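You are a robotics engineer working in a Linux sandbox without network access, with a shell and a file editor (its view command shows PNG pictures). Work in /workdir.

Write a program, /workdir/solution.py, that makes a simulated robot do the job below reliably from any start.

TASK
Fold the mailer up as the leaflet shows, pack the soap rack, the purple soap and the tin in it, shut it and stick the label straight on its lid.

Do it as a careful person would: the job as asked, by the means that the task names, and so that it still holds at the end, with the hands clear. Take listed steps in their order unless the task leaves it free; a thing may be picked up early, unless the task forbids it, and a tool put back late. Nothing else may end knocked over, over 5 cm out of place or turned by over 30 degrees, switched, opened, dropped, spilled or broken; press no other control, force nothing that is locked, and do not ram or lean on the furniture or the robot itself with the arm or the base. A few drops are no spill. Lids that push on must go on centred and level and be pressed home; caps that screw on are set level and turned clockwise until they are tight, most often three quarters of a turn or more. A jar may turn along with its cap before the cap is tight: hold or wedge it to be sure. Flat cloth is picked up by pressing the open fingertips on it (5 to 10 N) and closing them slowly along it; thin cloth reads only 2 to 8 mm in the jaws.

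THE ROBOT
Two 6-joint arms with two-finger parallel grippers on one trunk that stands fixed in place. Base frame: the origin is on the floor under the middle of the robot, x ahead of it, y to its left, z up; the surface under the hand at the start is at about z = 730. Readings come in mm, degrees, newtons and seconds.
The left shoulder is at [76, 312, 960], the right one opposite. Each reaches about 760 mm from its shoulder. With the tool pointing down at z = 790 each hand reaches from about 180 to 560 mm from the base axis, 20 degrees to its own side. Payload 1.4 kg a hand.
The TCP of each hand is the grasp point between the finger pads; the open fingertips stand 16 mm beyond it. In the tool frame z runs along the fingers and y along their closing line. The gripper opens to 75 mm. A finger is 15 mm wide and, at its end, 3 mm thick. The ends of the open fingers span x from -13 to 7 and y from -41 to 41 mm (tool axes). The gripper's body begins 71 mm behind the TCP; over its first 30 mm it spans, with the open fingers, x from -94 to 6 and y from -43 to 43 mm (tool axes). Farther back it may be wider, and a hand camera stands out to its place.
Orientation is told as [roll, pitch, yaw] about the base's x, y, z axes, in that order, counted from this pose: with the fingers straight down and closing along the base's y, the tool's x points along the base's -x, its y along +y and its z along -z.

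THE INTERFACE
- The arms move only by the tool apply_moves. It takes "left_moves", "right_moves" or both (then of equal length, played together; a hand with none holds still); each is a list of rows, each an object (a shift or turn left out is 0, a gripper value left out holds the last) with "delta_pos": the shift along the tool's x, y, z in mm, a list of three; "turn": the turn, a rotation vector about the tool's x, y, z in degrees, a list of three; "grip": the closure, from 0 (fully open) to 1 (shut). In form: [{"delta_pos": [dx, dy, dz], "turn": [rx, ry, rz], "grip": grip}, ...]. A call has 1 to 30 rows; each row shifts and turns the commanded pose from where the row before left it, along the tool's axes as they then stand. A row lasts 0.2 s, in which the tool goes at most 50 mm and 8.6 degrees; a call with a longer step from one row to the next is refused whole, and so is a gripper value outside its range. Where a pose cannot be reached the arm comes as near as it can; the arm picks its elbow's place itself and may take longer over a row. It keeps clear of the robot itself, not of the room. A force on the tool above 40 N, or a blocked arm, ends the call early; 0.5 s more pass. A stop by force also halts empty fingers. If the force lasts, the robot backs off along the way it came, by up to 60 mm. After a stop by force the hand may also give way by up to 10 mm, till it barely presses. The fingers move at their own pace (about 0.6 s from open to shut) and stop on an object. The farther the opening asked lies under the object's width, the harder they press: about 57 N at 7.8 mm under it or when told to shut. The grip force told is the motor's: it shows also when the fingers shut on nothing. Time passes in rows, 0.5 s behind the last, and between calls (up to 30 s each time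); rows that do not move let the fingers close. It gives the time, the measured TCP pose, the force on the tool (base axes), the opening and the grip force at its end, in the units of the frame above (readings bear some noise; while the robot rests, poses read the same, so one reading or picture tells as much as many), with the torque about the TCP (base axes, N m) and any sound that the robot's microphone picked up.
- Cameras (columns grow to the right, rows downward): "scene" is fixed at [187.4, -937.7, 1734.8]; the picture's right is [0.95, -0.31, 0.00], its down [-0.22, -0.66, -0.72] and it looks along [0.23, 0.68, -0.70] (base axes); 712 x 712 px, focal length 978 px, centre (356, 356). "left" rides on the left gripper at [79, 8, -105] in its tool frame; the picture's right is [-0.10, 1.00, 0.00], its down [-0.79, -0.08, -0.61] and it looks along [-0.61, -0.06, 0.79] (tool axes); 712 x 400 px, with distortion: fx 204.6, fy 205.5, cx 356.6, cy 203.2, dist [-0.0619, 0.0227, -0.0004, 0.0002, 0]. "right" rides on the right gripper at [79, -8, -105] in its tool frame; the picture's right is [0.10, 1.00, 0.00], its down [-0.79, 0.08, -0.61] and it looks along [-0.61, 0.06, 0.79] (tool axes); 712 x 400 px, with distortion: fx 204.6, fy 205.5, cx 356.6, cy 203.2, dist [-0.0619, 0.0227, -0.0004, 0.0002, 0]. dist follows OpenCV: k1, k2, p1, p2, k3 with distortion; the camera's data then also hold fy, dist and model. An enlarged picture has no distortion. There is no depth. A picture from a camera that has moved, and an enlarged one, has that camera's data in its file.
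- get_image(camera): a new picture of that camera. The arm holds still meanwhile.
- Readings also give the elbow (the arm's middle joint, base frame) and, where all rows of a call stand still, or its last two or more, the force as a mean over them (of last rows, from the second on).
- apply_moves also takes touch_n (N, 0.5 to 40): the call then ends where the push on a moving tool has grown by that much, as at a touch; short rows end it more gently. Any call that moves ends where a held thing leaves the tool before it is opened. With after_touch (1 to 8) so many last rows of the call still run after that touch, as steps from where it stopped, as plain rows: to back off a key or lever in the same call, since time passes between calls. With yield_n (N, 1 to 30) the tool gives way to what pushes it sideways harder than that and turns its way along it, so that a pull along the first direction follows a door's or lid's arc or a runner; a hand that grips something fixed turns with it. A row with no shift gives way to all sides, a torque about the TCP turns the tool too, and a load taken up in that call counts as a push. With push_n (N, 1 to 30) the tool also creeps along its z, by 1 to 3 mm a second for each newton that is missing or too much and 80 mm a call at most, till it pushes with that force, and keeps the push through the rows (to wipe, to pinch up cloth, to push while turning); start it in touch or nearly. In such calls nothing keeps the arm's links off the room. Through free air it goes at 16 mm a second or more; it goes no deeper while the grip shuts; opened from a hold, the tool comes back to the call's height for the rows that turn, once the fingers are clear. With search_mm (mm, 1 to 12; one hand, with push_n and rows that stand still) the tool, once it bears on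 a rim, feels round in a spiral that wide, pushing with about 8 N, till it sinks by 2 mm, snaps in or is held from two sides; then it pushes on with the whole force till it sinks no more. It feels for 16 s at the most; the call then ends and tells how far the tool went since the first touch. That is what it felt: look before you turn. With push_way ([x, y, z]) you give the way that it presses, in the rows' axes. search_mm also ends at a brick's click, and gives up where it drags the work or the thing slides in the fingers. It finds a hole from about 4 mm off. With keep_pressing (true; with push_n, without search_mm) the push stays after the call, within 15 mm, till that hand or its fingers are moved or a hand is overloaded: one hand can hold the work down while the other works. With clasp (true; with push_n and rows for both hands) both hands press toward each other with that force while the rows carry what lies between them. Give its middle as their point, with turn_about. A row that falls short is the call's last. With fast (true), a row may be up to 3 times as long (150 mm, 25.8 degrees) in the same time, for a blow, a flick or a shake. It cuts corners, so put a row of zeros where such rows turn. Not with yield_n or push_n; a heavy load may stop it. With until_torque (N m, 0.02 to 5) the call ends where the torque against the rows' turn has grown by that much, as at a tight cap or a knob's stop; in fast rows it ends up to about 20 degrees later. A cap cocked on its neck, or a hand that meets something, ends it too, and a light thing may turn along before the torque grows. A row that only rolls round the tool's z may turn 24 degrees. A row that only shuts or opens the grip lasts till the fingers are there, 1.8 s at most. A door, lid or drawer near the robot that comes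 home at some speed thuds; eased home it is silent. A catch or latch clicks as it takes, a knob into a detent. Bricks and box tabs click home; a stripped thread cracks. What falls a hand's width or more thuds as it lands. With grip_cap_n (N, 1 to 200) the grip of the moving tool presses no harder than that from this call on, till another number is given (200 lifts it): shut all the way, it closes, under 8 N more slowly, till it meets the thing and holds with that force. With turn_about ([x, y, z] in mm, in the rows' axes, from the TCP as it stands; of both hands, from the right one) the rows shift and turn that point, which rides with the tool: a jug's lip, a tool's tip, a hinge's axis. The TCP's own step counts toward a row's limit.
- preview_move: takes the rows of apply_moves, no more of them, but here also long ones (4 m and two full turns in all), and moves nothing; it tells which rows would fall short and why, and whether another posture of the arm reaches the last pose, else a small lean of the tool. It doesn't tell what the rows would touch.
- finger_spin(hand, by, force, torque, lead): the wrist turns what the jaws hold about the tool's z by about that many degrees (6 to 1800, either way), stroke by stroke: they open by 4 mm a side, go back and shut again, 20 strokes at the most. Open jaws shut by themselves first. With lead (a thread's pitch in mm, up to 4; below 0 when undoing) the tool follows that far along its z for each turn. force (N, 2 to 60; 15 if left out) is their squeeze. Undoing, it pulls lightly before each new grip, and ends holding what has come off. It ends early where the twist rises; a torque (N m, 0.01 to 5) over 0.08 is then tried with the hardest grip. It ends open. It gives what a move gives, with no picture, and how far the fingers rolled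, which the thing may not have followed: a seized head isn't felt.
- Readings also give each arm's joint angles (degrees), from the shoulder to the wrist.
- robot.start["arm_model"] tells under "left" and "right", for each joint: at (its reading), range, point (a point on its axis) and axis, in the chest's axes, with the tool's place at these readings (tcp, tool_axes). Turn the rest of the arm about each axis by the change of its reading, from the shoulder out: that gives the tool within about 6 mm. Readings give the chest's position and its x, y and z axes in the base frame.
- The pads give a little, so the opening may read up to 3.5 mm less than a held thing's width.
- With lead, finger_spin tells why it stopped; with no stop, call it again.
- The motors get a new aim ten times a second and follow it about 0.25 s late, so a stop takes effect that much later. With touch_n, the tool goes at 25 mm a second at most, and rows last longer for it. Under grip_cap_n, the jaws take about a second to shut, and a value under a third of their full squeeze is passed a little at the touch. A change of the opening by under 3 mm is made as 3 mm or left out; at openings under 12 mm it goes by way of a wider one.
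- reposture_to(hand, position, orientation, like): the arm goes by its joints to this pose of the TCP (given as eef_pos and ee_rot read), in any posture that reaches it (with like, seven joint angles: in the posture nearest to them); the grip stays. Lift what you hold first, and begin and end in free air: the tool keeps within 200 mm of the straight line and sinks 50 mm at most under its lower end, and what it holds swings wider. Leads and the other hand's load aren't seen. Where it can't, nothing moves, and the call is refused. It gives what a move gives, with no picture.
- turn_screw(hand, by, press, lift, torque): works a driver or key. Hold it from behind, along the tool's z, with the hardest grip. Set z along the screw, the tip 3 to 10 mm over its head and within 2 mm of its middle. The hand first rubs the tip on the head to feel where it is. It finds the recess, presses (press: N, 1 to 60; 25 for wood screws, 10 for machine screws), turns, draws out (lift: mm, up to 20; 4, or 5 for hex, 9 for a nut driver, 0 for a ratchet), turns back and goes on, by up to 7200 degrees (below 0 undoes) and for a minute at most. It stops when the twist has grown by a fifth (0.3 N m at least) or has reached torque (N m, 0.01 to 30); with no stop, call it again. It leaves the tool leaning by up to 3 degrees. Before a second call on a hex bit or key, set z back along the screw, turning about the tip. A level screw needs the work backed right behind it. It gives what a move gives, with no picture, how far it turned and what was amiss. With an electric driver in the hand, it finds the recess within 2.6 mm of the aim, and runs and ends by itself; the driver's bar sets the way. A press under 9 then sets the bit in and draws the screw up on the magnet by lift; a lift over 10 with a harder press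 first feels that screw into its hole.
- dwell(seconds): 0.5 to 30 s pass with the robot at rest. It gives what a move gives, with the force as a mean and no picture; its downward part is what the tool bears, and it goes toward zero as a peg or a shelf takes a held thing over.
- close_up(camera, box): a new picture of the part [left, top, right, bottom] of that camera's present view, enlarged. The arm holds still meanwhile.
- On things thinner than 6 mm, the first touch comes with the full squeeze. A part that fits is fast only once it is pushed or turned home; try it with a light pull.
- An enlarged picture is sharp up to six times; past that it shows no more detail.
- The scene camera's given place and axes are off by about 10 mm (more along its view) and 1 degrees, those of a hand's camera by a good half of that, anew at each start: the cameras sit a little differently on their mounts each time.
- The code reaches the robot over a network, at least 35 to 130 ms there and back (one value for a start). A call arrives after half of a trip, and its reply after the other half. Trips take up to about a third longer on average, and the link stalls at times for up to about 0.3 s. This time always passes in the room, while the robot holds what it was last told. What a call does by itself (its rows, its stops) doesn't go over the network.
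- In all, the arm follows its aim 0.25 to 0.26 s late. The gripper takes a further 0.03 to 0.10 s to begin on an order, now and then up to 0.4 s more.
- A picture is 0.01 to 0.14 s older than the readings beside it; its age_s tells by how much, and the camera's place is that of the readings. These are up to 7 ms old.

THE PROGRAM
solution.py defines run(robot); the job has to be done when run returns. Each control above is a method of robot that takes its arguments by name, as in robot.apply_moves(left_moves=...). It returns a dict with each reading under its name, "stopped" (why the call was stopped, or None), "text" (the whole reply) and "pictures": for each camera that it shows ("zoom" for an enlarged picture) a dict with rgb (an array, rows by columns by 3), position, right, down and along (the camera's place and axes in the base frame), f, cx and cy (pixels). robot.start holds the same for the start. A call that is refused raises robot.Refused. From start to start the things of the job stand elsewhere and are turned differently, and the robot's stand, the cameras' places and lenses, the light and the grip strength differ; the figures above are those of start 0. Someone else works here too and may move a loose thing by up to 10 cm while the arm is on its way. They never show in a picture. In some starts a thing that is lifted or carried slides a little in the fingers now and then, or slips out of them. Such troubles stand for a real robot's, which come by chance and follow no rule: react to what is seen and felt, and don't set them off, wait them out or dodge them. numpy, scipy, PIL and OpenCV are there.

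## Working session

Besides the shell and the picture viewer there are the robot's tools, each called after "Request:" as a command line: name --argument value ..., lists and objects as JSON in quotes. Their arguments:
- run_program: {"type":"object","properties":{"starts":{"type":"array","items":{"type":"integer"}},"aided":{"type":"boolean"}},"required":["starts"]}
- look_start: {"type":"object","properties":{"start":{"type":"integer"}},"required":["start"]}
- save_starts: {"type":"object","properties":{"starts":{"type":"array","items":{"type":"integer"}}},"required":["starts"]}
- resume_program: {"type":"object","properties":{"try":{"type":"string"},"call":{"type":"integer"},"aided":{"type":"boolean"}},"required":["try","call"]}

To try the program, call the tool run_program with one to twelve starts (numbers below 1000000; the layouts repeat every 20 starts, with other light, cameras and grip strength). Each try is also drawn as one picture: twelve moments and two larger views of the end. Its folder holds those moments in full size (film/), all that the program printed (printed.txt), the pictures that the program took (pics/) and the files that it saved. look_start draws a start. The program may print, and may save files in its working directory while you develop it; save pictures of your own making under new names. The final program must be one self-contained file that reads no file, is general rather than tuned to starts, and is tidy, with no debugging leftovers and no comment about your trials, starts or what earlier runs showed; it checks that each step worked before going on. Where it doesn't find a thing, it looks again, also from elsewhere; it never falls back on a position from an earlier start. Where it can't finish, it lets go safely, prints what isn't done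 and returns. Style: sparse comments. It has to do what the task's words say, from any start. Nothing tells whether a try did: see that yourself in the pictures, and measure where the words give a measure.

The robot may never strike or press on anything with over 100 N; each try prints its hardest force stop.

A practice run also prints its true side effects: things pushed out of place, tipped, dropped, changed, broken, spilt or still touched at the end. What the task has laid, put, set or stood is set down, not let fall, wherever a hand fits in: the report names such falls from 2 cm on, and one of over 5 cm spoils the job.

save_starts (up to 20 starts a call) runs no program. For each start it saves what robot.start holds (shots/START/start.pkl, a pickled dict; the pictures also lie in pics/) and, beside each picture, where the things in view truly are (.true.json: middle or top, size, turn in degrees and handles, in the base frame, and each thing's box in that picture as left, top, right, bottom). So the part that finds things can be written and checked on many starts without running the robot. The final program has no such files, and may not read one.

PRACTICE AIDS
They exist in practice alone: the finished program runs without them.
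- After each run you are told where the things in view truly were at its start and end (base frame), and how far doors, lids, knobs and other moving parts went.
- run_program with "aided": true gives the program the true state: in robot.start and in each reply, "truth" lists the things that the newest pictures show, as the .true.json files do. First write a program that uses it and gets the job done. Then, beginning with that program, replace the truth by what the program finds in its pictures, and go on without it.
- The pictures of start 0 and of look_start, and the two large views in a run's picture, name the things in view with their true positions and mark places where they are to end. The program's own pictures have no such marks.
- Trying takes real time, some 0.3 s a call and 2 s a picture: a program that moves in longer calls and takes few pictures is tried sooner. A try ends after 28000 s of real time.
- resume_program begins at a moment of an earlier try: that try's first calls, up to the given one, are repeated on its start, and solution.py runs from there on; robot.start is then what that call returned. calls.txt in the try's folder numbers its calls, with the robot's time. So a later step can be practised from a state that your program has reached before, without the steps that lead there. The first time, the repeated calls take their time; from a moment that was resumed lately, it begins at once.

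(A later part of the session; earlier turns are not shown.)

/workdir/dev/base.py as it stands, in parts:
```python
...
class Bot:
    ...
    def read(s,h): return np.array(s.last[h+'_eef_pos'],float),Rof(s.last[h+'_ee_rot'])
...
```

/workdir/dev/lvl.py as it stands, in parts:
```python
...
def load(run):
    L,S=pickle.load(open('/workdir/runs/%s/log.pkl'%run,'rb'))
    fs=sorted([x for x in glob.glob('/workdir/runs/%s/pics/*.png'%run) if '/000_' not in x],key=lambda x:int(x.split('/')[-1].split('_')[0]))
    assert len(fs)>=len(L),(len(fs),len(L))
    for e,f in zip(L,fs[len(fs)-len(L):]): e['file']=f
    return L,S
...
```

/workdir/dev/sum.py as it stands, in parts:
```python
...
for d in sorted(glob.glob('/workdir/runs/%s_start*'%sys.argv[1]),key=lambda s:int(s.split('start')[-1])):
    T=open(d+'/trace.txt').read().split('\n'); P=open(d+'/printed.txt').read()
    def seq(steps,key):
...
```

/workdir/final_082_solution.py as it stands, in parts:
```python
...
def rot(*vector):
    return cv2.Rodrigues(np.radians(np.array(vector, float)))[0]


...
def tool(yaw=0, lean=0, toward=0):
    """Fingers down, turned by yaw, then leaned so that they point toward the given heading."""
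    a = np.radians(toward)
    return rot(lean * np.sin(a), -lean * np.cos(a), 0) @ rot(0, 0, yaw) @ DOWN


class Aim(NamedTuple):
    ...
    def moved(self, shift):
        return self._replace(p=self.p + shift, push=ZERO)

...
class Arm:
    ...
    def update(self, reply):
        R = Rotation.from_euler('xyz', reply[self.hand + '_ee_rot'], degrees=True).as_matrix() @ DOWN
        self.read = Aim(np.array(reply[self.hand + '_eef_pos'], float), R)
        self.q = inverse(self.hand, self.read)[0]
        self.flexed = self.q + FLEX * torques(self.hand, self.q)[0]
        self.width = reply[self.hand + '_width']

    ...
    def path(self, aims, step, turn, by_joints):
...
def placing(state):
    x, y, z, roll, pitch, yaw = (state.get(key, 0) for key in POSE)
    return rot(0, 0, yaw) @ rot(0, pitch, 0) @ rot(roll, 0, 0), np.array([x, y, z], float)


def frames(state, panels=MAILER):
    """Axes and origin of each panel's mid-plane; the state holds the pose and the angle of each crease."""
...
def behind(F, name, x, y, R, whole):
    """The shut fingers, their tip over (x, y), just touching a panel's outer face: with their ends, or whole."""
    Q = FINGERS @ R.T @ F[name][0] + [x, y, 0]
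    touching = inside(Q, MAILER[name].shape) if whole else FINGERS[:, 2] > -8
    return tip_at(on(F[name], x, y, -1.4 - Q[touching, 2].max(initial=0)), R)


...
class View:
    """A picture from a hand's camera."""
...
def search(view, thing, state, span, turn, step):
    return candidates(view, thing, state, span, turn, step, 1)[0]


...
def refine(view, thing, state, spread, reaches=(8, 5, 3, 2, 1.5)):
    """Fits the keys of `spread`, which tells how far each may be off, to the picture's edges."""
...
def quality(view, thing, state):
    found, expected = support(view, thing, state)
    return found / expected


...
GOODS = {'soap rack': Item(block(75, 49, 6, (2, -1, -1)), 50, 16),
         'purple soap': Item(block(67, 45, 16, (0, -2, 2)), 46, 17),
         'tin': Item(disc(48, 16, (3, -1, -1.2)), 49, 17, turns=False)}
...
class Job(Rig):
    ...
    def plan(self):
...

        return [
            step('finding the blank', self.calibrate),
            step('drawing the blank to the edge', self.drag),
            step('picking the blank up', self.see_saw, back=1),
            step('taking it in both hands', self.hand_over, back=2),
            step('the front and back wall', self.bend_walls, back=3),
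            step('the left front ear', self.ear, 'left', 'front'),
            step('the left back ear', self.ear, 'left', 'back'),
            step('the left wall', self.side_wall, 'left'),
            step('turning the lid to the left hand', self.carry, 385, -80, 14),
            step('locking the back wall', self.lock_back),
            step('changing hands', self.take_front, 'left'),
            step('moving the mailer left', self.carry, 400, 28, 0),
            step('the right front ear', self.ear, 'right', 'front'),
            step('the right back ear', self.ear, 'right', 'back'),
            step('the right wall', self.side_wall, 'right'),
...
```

```bash
cd /workdir && cat > dev/earfit.py <<'P'
import re,glob,sys,numpy as np
sys.path.insert(0,'.'); import importlib.util
spec=importlib.util.spec_from_file_location('S','final_082_solution.py'); S=importlib.util.module_from_spec(spec); spec.loader.exec_module(S)
rows=[];mx={}
for d in sorted(glob.glob(sys.argv[1])):
    try: L=[l for l in open(d+'/trace.txt') if l.startswith('6.') and 'sweep' in l]
    except: continue
    for l in L:
        m=re.search(r'l@\[(.*?)\] e\[(.*?)\]',l); p=np.array(m[1].split(),float); e=np.array(m[2].split(),float)
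        a=re.search(r'LBE(-?\d+)',l); b=re.search(r'BW(-?\d+)',l); t=re.search(r' t(\d+)',l)
        mx[d]=max(mx.get(d,0),np.linalg.norm(e))
        if a and p[1]<125 and not (d.endswith('085_start102') and int(l.split()[0][2:])<150): rows.append((float(a[1]),*p,float(b[1]) if b else np.nan,float(t[1]) if t else np.nan))
R=np.array(rows)
def finger(angle,tab):
    F=S.frames({'back':np.interp(angle,*tab),'left back ear':angle})
    return S.behind(F,'left back ear',63.5,108,S.tool(72,32,np.interp(angle,(0,150),(-5,22))-90),False).tip
for lo,hi in ((5,12),(12,20),(20,32),(32,50),(50,70),(70,88),(93,110),(110,130),(130,160)):
    k=(R[:,0]>=lo)&(R[:,0]<hi)
    if k.any():
        a=R[k,0].mean(); bw=R[k,4]
        print('ear %3.0f n%2d tip %s sd %s BW %s(%d) tilt %.1f | model %s'%(a,k.sum(),R[k,1:4].mean(0).round(),R[k,1:4].std(0).round(),np.nanmean(bw).round() if np.isfinite(bw).any() else '~90',np.isfinite(bw).sum(),np.nanmean(R[k,5]),finger(a,((-20,30,90,150),(69,80,82,72))).round()))
print(' '.join('%s:%.0f'%(k[5:].replace('_start','/'),v) for k,v in mx.items()))
P
python3 dev/earfit.py 'runs/0[78][0578]_start*'; grep -E "^6\." runs/085_start117/trace.txt | cut -d' ' -f1,3- | sed 's/LFE8. //; s/w0.0 //' | cut -c1-100 | sed -n 4,17p
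```

```text
ear   8 n29 tip [ 49. 110.  16.] sd [7. 1. 5.] BW 77.0(16) tilt 1.7 | model [ 55. 109.  18.]
ear  15 n47 tip [ 39. 109.  21.] sd [2. 2. 2.] BW 85.0(23) tilt 3.5 | model [ 51. 109.  19.]
ear  24 n32 tip [ 34. 106.  21.] sd [2. 2. 2.] BW 85.0(15) tilt 3.3 | model [ 45. 109.  20.]
ear  41 n21 tip [ 28. 101.  22.] sd [1. 2. 2.] BW 85.0(9) tilt 3.6 | model [ 37. 107.  21.]
ear  60 n24 tip [23. 94. 23.] sd [1. 3. 1.] BW 84.0(17) tilt 1.9 | model [ 28. 101.  22.]
ear  78 n24 tip [20. 87. 23.] sd [2. 3. 1.] BW 83.0(23) tilt 0.5 | model [23. 93. 23.]
ear 100 n21 tip [20. 77. 24.] sd [3. 3. 2.] BW 75.0(21) tilt 0.4 | model [20. 83. 24.]
ear 118 n23 tip [26. 68. 27.] sd [4. 2. 2.] BW 68.0(23) tilt 0.3 | model [22. 73. 25.]
ear 140 n37 tip [35. 59. 26.] sd [3. 2. 2.] BW 61.0(37) tilt 0.3 | model [30. 61. 25.]
077/10:13 077/12:9 077/13:7 077/15:9 077/2:8 077/3:11 077/7:7 077/9:8 080/10:8 080/24:6 080/25:8 080/26:9 080/28:10 080/31:8 080/34:8 080/36:11 080/37:11 080/38:11 080/39:8 080/9:10 085/102:33 085/115:10 085/117:14
6.126 410,-74,-1 t1 BW70 l@[82 104 14] e[0 1 1] f[-9 2 3]
6.127 410,-73,-1 t1 LBE6 l@[50 109 6] e[-11 2 -9] f[6 0 -4]
6.128 409,-73,0 t4 FW92 LBE11 l@[39 109 20] e[0 1 -1] f[7 0 -3]
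6.129 408,-73,0 t4 FW92 LBE15 l@[36 108 20] e[4 4 -2] f[6 0 -3]
6.130 408,-73,0 t4 FW92 LBE16 l@[36 106 21] e[6 4 -1] f[8 0 -4]
6.131 408,-73,0 t5 FW93 LBE22 l@[34 104 22] e[5 3 -1] f[7 2 -3]
6.132 408,-73,0 t4 FW92 LBE41 l@[27 99 21] e[2 1 -1] f[7 2 -3]
6.133 408,-73,0 t0 BW88 LBE66 l@[22 92 22] e[0 0 -1] f[7 1 -4]
6.134 409,-73,0 t0 BW84 LBE87 l@[17 83 22] e[-3 1 -2] f[6 1 -3]
6.135 409,-74,-1 t0 BW74 LBE105 l@[18 74 23] e[-4 0 -2] f[-1 2 -3]
6.136 410,-74,-1 t0 BW66 LBE125 l@[26 64 27] e[0 -1 2] f[-5 4 4]
6.137 410,-74,-1 t0 BW63 LBE145 L-20 l@[34 56 24] e[-1 -1 0] f[-6 4 3]
6.139 410,-74,-1 t0 LBE83 l@[24 150 73] e[0 0 0] f[6 -2 -2]
6.140 410,-74,-1 t0 BW61 LBE83 l@[-30 91 227] e[0 1 2] f[-1 2 -3]
```

```bash
cd /workdir
head -40 dev/v1.py; python3 - <<'P'
import pickle
L,S=pickle.load(open('/workdir/runs/085_start117/log.pkl','rb'))
for e in L:
    if 371<=e['n']<=400: print(e['n'],e['step'],e['by'],list(e['view'])[:14],e['state'] and list(e['state'])[:4])
P
grep -E "^23\." runs/085_start117/trace.txt | cut -c1-140 | sed 's/L-37//; s/TF69//; s/LW94//' | head -20; ls runs/085_start117/pics | grep png | tail -24 | tr '\n' ' '
```

```text
import pickle,time,sys
exec(open('/workdir/src/a_core.py').read()); exec(open('/workdir/src/b_vision.py').read())
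np.set_printoptions(suppress=True,linewidth=200,precision=2)
def draw(view,thing,state,rgb,reach=1):
    o=Outline(view,thing,state); im=np.ascontiguousarray(rgb[...,::-1]); s=o.edges(reach)[1]
    for u,k,f in zip(view.pixels(o.points),s,o.free): cv2.circle(im,tuple((u*8).round().astype(int).tolist()),9,((0,255,0) if f else (255,255,0)) if k>.3 else (0,0,255),-1,cv2.LINE_AA,3)
    return im
def sheet(ims,n=2,name='m'):
    ims=[cv2.resize(i,(712,400)) if i.shape[:2]!=(400,712) else i for i in ims]; ims+=[ims[0]*0]*(-len(ims)%n)
    cv2.imwrite('/workdir/v/%s.png'%name,np.vstack([np.hstack(ims[i:i+n]) for i in range(0,len(ims),n)]))
if __name__=='__main__':
  P=np.load('/workdir/dev/poses.npy')
  for s in (1,12,19):
    L=pickle.load(open('/workdir/runs/004_start%d/e2.pkl'%s,'rb'))[1:]; sight=[]; ims=[]
    true=dict(x=P[s,0],y=P[s,1],yaw=np.degrees(P[s,2]),z=TABLE)
    for r in L:
        h=list(r['pictures'])[0]; arm=Arm(h,r['state']); v=View(arm,r['pictures'][h]); t=time.process_time()
        st=search(v,CARD,true,40,8,8); t1=time.process_time()
        st=refine(v,CARD,st,dict(x=60,y=60,z=40,roll=10,pitch=10,yaw=15),(20,14,8,5,3,2,1.5)); f,e=support(v,CARD,st)
        print(h[0],'%.2f/%d'%(f/e,e),end=' ')
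        if f/e>.5: sight.append((v,st))
        ims.append(draw(v,CARD,st,r['pictures'][h]['rgb']))
    print('t',t1-t,time.process_time()-t1); t=time.process_time()
    E,b,rms=calibrate(sight,true); print(E,'\n',{k:round(b[k]-true[k],2) for k in b},rms,time.process_time()-t)
    if s==1: sheet(ims[:6])
372 packing the soap rack look ['hand', 'joints', 'mount', 'p', 'R', 'focal', 'centre', 'dist', 'log', 'n', 'true', 'T'] ['x', 'y', 'z', 'yaw']
374 packing the soap rack find ['hand', 'joints', 'mount', 'p', 'R', 'focal', 'centre', 'dist', 'log', 'n', 'true', 'T'] None
375 packing the soap rack find ['hand', 'joints', 'mount', 'p', 'R', 'focal', 'centre', 'dist', 'log', 'n', 'true', 'T'] ['x', 'y', 'z', 'yaw']
380 packing the soap rack glance ['hand', 'joints', 'mount', 'p', 'R', 'focal', 'centre', 'dist', 'log', 'n', 'true', 'T'] None
386 packing the soap rack glance ['hand', 'joints', 'mount', 'p', 'R', 'focal', 'centre', 'dist', 'log', 'n', 'true', 'T'] None
397 packing the soap rack look ['hand', 'joints', 'mount', 'p', 'R', 'focal', 'centre', 'dist', 'log', 'n', 'true', 'T'] ['x', 'y', 'z', 'yaw']
399 packing the purple soap find ['hand', 'joints', 'mount', 'p', 'R', 'focal', 'centre', 'dist', 'log', 'n', 'true', 'T'] None
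400 packing the purple soap find ['hand', 'joints', 'mount', 'p', 'R', 'focal', 'centre', 'dist', 'log', 'n', 'true', 'T'] ['x', 'y', 'z', 'yaw']
23.373 find:837 403,35,-16 t0    l@[-22 214 178] e[-1 0 -2] w74.6 f[-8 1 -3] soa[72. 239. 20.] y13 t0
23.376 put_in:1236 403,35,-16 t0    l@[66 230 82] e[-1 0 -3] w69.6 f[-8 -1 0] soa[72. 239. 20.] y13 t0
23.377 put_in:1237 403,35,-16 t0   l@[63 228 30] e[-4 -2 -7] w69.6 f[1 -1 2] soa[72. 239. 20.] y13 t0
23.378 put_in:1237 403,35,-16 t0   l@[69 230 35] e[1 -1 -2] w69.6 f[0 0 -3] soa[72. 239. 20.] y13 t0
23.379 put_in:1237 403,35,-16 t0    l@[69 230 41] e[1 -1 4] w69.6 f[9 -1 -2] soa[72. 239. 20.] y13 t0
23.381 put_in:1239 403,35,-16 t0   l@[67 231 14] e[0 1 -1] w69.6 f[0 -1 2] soa[72. 239. 20.] y13 t0
23.382 put_in:1240 403,35,-16 t0   l@[67 231 12] e[0 1 -3] w49.6 f[-3 0 3] soa[68. 238. 20.] y12 t0
23.383 put_in:1242 403,35,-16 t0    l@[67 230 72] e[-1 0 -2] w49.6 f[0 0 -3] soa[67. 240. 78.] y12 t1
23.384 put_in:1243 403,35,-16 t0   l@[-39 151 110] e[-5 1 -5] w49.6 f[6 0 -1] soa[-42. 155. 111.] y-1 t13
23.385 put_in:1244 403,35,-16 t0   RI86 RT93 l@[3 -1 96] e[-2 -1 -2] w49.6 f[-5 3 2] soa[-1. 3. 96.] y-1 t13
23.387 put_in:1254 403,35,-16 t0   RI86 RT93 l@[4 1 88] e[-2 1 -2] w49.6 f[-3 6 2] soa[1. 4. 88.] y0 t13
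23.388 put_in:1254 403,35,-16 t0   RI86 RT93 l@[7 0 90] e[0 0 -1] w49.6 f[3 -4 -1] soa[4. 1. 90.] y0 t14
23.389 put_in:1255 403,35,-16 t0  RI86 RT93 l@[4 1 61] e[-3 1 -3] w49.6 f[-5 4 2] soa[1. 1. 61.] y-1 t13
23.390 put_in:1255 406,34,-16 t0 RI86 RT93 l@[11 -3 43] e[4 -3 2] w49.6 f[-5 3 1] soa[4. -1. 44.] y1 t8
23.391 put_in:1255 406,34,-16 t0 RI86 l@[5 0 16] e[-1 0 -2] w49.6 f[-5 4 0] soa[-1. 2. 18.] y0 t0
23.392 put_in:1255 406,34,-16 t0 RI86 l@[6 -1 12] e[-1 0 0] w49.6 f[-5 4 2] soa[-1. 2. 14.] y0 t1
23.393 put_in:1256 406,34,-16 t0 RI86 l@[9 -1 8] e[2 -1 3] w49.6 f[-6 3 4] soa[3. 1. 11.] y0 t1
23.394 put_in:1263 406,34,-16 t0 RI86 l@[8 -1 9] e[1 -1 3] w56.6 f[-2 1 -3] soa[3. 1. 11.] y0 t0
23.395 put_in:1264 406,34,-16 t0   RI86 RT93 l@[-38 1 115] e[1 1 -3] w56.6 f[5 -4 -2] soa[2. 5. 11.] y-1 t0
23.396 look:802 406,34,-16 t0    l@[-29 89 226] e[1 -1 1] w0.0 f[-4 1 -4] soa[2. 5. 11.] y-1 t0
421_zoom.png 426_left.png 433_left.png 444_zoom.png 446_left.png 447_zoom.png 452_left.png 459_left.png 471_zoom.png 473_left.png 474_zoom.png 479_left.png 486_left.png 498_zoom.png 500_zoom.png 525_zoom.png 540_zoom.png 543_right.png 544_zoom.png 546_right.png 558_zoom.png 578_zoom.png 612_zoom.png 613_zoom.png 
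```

Request:
save_starts --starts '[610012,250008]'

```text
shots/610012: start.pkl, pics/000_scene.true.json, pics/000_right.true.json, pics/000_left.true.json
shots/250008: start.pkl, pics/000_scene.true.json, pics/000_right.true.json, pics/000_left.true.json
```

```bash
cd /workdir && cat > dev/aimfit.py <<'P'
import pickle,glob,os,re,sys
exec(open('/workdir/final_082_solution.py').read())
np.set_printoptions(suppress=True,linewidth=200,precision=1)
def load(d):
    L,_=pickle.load(open(d+'/log.pkl','rb'))
    P=[p for p in sorted(glob.glob(d+'/pics/*.png'),key=lambda p:int(os.path.basename(p).split('_')[0])) if not os.path.basename(p).startswith('000')]
    assert len(P)==len(L),(d,len(P),len(L))
    def view(i):
        v=View.__new__(View); v.__dict__.update(L[i]['view']); v.log=np.log(cv2.GaussianBlur(cv2.imread(P[i])[...,::-1].astype('f4'),(0,0),0.8)+8); return v
    return L,view
if __name__=='__main__':
  rows=[]
  for d in sorted(glob.glob('runs/08[05]_start*')):
    try: L,view=load(d)
    except AssertionError as e: print(e); continue
    T=open(d+'/trace.txt').read().split('\n')
    for k,(name,good) in enumerate(GOODS.items()):
        I=[i for i,e in enumerate(L) if e['step'] and e['step'].endswith(name)]
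        F=[i for i in I if L[i]['by']=='find']
        if len(F)!=2: continue
        z=F[-1]; vz,vn=view(z),view(z+1)
        far=refine(vz,good.top,search(vz,good.top,L[z]['state'],18,12*good.turns,3),{'x':20,'y':20,'z':1,'yaw':20 if good.turns else .01})
        far['yaw']=(far['yaw']+150)%180-150; R,p=placing(far)
        s0=search(vn,good.top,far,30,6,3)
        A=refine(vn,good.top,s0,{'x':10,'y':10,'yaw':4},(5,3,2)); B=refine(vn,good.top,s0,{'x':15,'y':15,'z':6,'yaw':4})
        tr=[l for l in T if l.startswith('%d.'%(23+k)) and 'put_in' in l and name[:3]+'[' in l]
        def it(l): return np.array(re.search(name[:3]+r'\[(.*?)\]',l)[1].split(),float)
        def hd(l): return np.array(re.search(r'l@\[(.*?)\]',l)[1].split(),float)
        w=lambda l: float(re.search(r' w([\d.]+)',l)[1])
        held=[l for l in tr if abs(w(l)-good.width+1)<4]
        low=[l for l in held if abs(hd(l)[1])<10 and hd(l)[2]<70]
        if not low: continue
        yaw=L[z]['box']['yaw']; moved=(rot(0,0,yaw)@(it(held[0])-it(tr[0])))@R
        r=[np.mean([it(l)[0]-hd(l)[0]+6 for l in low]),-moved[1],*((placing(A)[1]-p)@R)[:2],*((placing(B)[1]-p)@R),A['yaw']-far['yaw'],quality(vn,good.top,A),quality(vn,good.top,B)]
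        rows.append([k]+r)
  R=np.array(rows); np.save('dev/aimfit.npy',R)
  for k in range(3):
    Q=R[R[:,0]==k][:,1:]; print(list(GOODS)[k],len(Q))
    for n,c in zip(('true along','true side','A along','A side','B along','B side','B z','A yaw'),Q.T): print('  %-10s'%n,c.round().astype(int))
    print('  q',Q[:,8].min().round(2),Q[:,9].min().round(2),' rms along far %.1f A %.1f B %.1f | side far %.1f A %.1f B %.1f'%tuple(np.sqrt((x**2).mean()) for x in (Q[:,0],Q[:,0]-Q[:,2],Q[:,0]-Q[:,4],Q[:,1],Q[:,1]-Q[:,3],Q[:,1]-Q[:,5])))
P
time python3 dev/aimfit.py
```

```text
soap rack 3
  true along [0 2 0]
  true side  [5 6 4]
  A along    [-4 -5 -5]
  A side     [3 4 3]
  B along    [-2 -2 -1]
  B side     [3 4 3]
  B z        [-1 -3 -4]
  A yaw      [0 4 4]
  q 0.64 0.95  rms along far 1.4 A 5.8 B 3.0 | side far 5.1 A 2.0 B 2.1
purple soap 3
  true along [1 2 3]
  true side  [-4 -5  0]
  A along    [ 0 -1  0]
  A side     [1 1 0]
  B along    [1 1 1]
  B side     [0 1 0]
  B z        [-2 -2 -2]
  A yaw      [-4  4  4]
  q 0.69 0.75  rms along far 2.1 A 2.6 B 1.0 | side far 3.8 A 4.4 B 4.3
tin 3
  true along [-2 -2  1]
  true side  [-1 -2 -1]
  A along    [0 0 0]
  A side     [-1 -3 -2]
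  B along    [2 2 1]
  B side     [-2 -3 -2]
  B z        [-1 -1 -1]
  A yaw      [-6  6 -6]
  q 0.78 0.78  rms along far 1.7 A 1.9 B 3.1 | side far 1.3 A 0.8 B 1.0
real	0m3.384s
user	0m3.273s
sys	0m0.170s
```

```bash
cd /workdir && grep -E "^23\." runs/080_start9/trace.txt | cut -c1-150 | sed -n 2,4p; python3 - <<'P'
import pickle
L,S=pickle.load(open('/workdir/runs/080_start9/log.pkl','rb'))
print([(e['step'][-5:],e['by']) for e in L if e['step'] and 'pack' in e['step']][:9])
P
ls -d runs/07[789]_start* runs/081_start* | tr '\n' ' '
```

```text
23.378 pack:1199 387,45,-12 t0 TF67 LI88 L-36 l@[82 251 84] e[-1 1 -1] w69.9 f[-11 -2 0] soa[93. 255. 20.] y20 t0
23.379 pack:1200 387,45,-12 t0 LI88 L-36 l@[80 250 31] e[-2 0 -5] w69.9 f[0 -1 2] soa[93. 255. 20.] y20 t0
23.380 pack:1200 387,45,-12 t0 TF67 LI88 L-36 l@[84 251 36] e[1 1 0] w69.9 f[10 1 -1] soa[93. 255. 20.] y20 t0
[(' rack', 'find'), (' rack', 'find'), (' rack', 'still_there'), (' rack', 'still_there'), (' rack', 'look'), (' soap', 'find'), (' soap', 'find'), (' soap', 'still_there'), (' soap', 'still_there')]
runs/077_start10 runs/077_start12 runs/077_start13 runs/077_start15 runs/077_start2 runs/077_start3 runs/077_start7 runs/077_start9 runs/078_start10 runs/079_start10 runs/081_start10 runs/081_start15 runs/081_start24 runs/081_start25 runs/081_start3 runs/081_start39 runs/081_start7 runs/081_start9 
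```

```bash
cd /workdir && ls && wc -l src/*.py && cat build.sh
```

```text
build.sh
dev
final_082_solution.py
mk.sh
pics
runs
shots
solution.py
src
src_077
src_080
src_082
start0
v
  414 src/a_core.py
  237 src/b_vision.py
  840 src/c_job.py
  100 src/z_hook.py
 1591 total
#!/bin/bash
# ./build.sh final | ./build.sh dev LAST RETRY [rundir step last]...
cd /workdir
if [ "$1" = final ]; then cat src/a_core.py src/b_vision.py src/c_job.py > solution.py; exit; fi
cat src/a_core.py src/b_vision.py src/c_job.py src/z_hook.py $EXTRA > solution.py
python3 - "$@" >> solution.py <<'P'
import sys,pickle,base64
a=sys.argv; r=[]
for k in range(4,len(a),3):
    d=pickle.load(open('runs/%s/log.pkl'%a[k],'rb'))[1][int(a[k+1])]; r.append((int(a[k+1]),int(a[k+2]),d)); print('resume',a[k],'call',d['n'],file=sys.stderr)
import os; print('LAST, RETRY, RESUME = %s, %s, %r'%(a[2],a[3],r and base64.b64encode(pickle.dumps(r)).decode())); print('TRACE = [%s]'%os.environ.get('TRACE',''))
P
```

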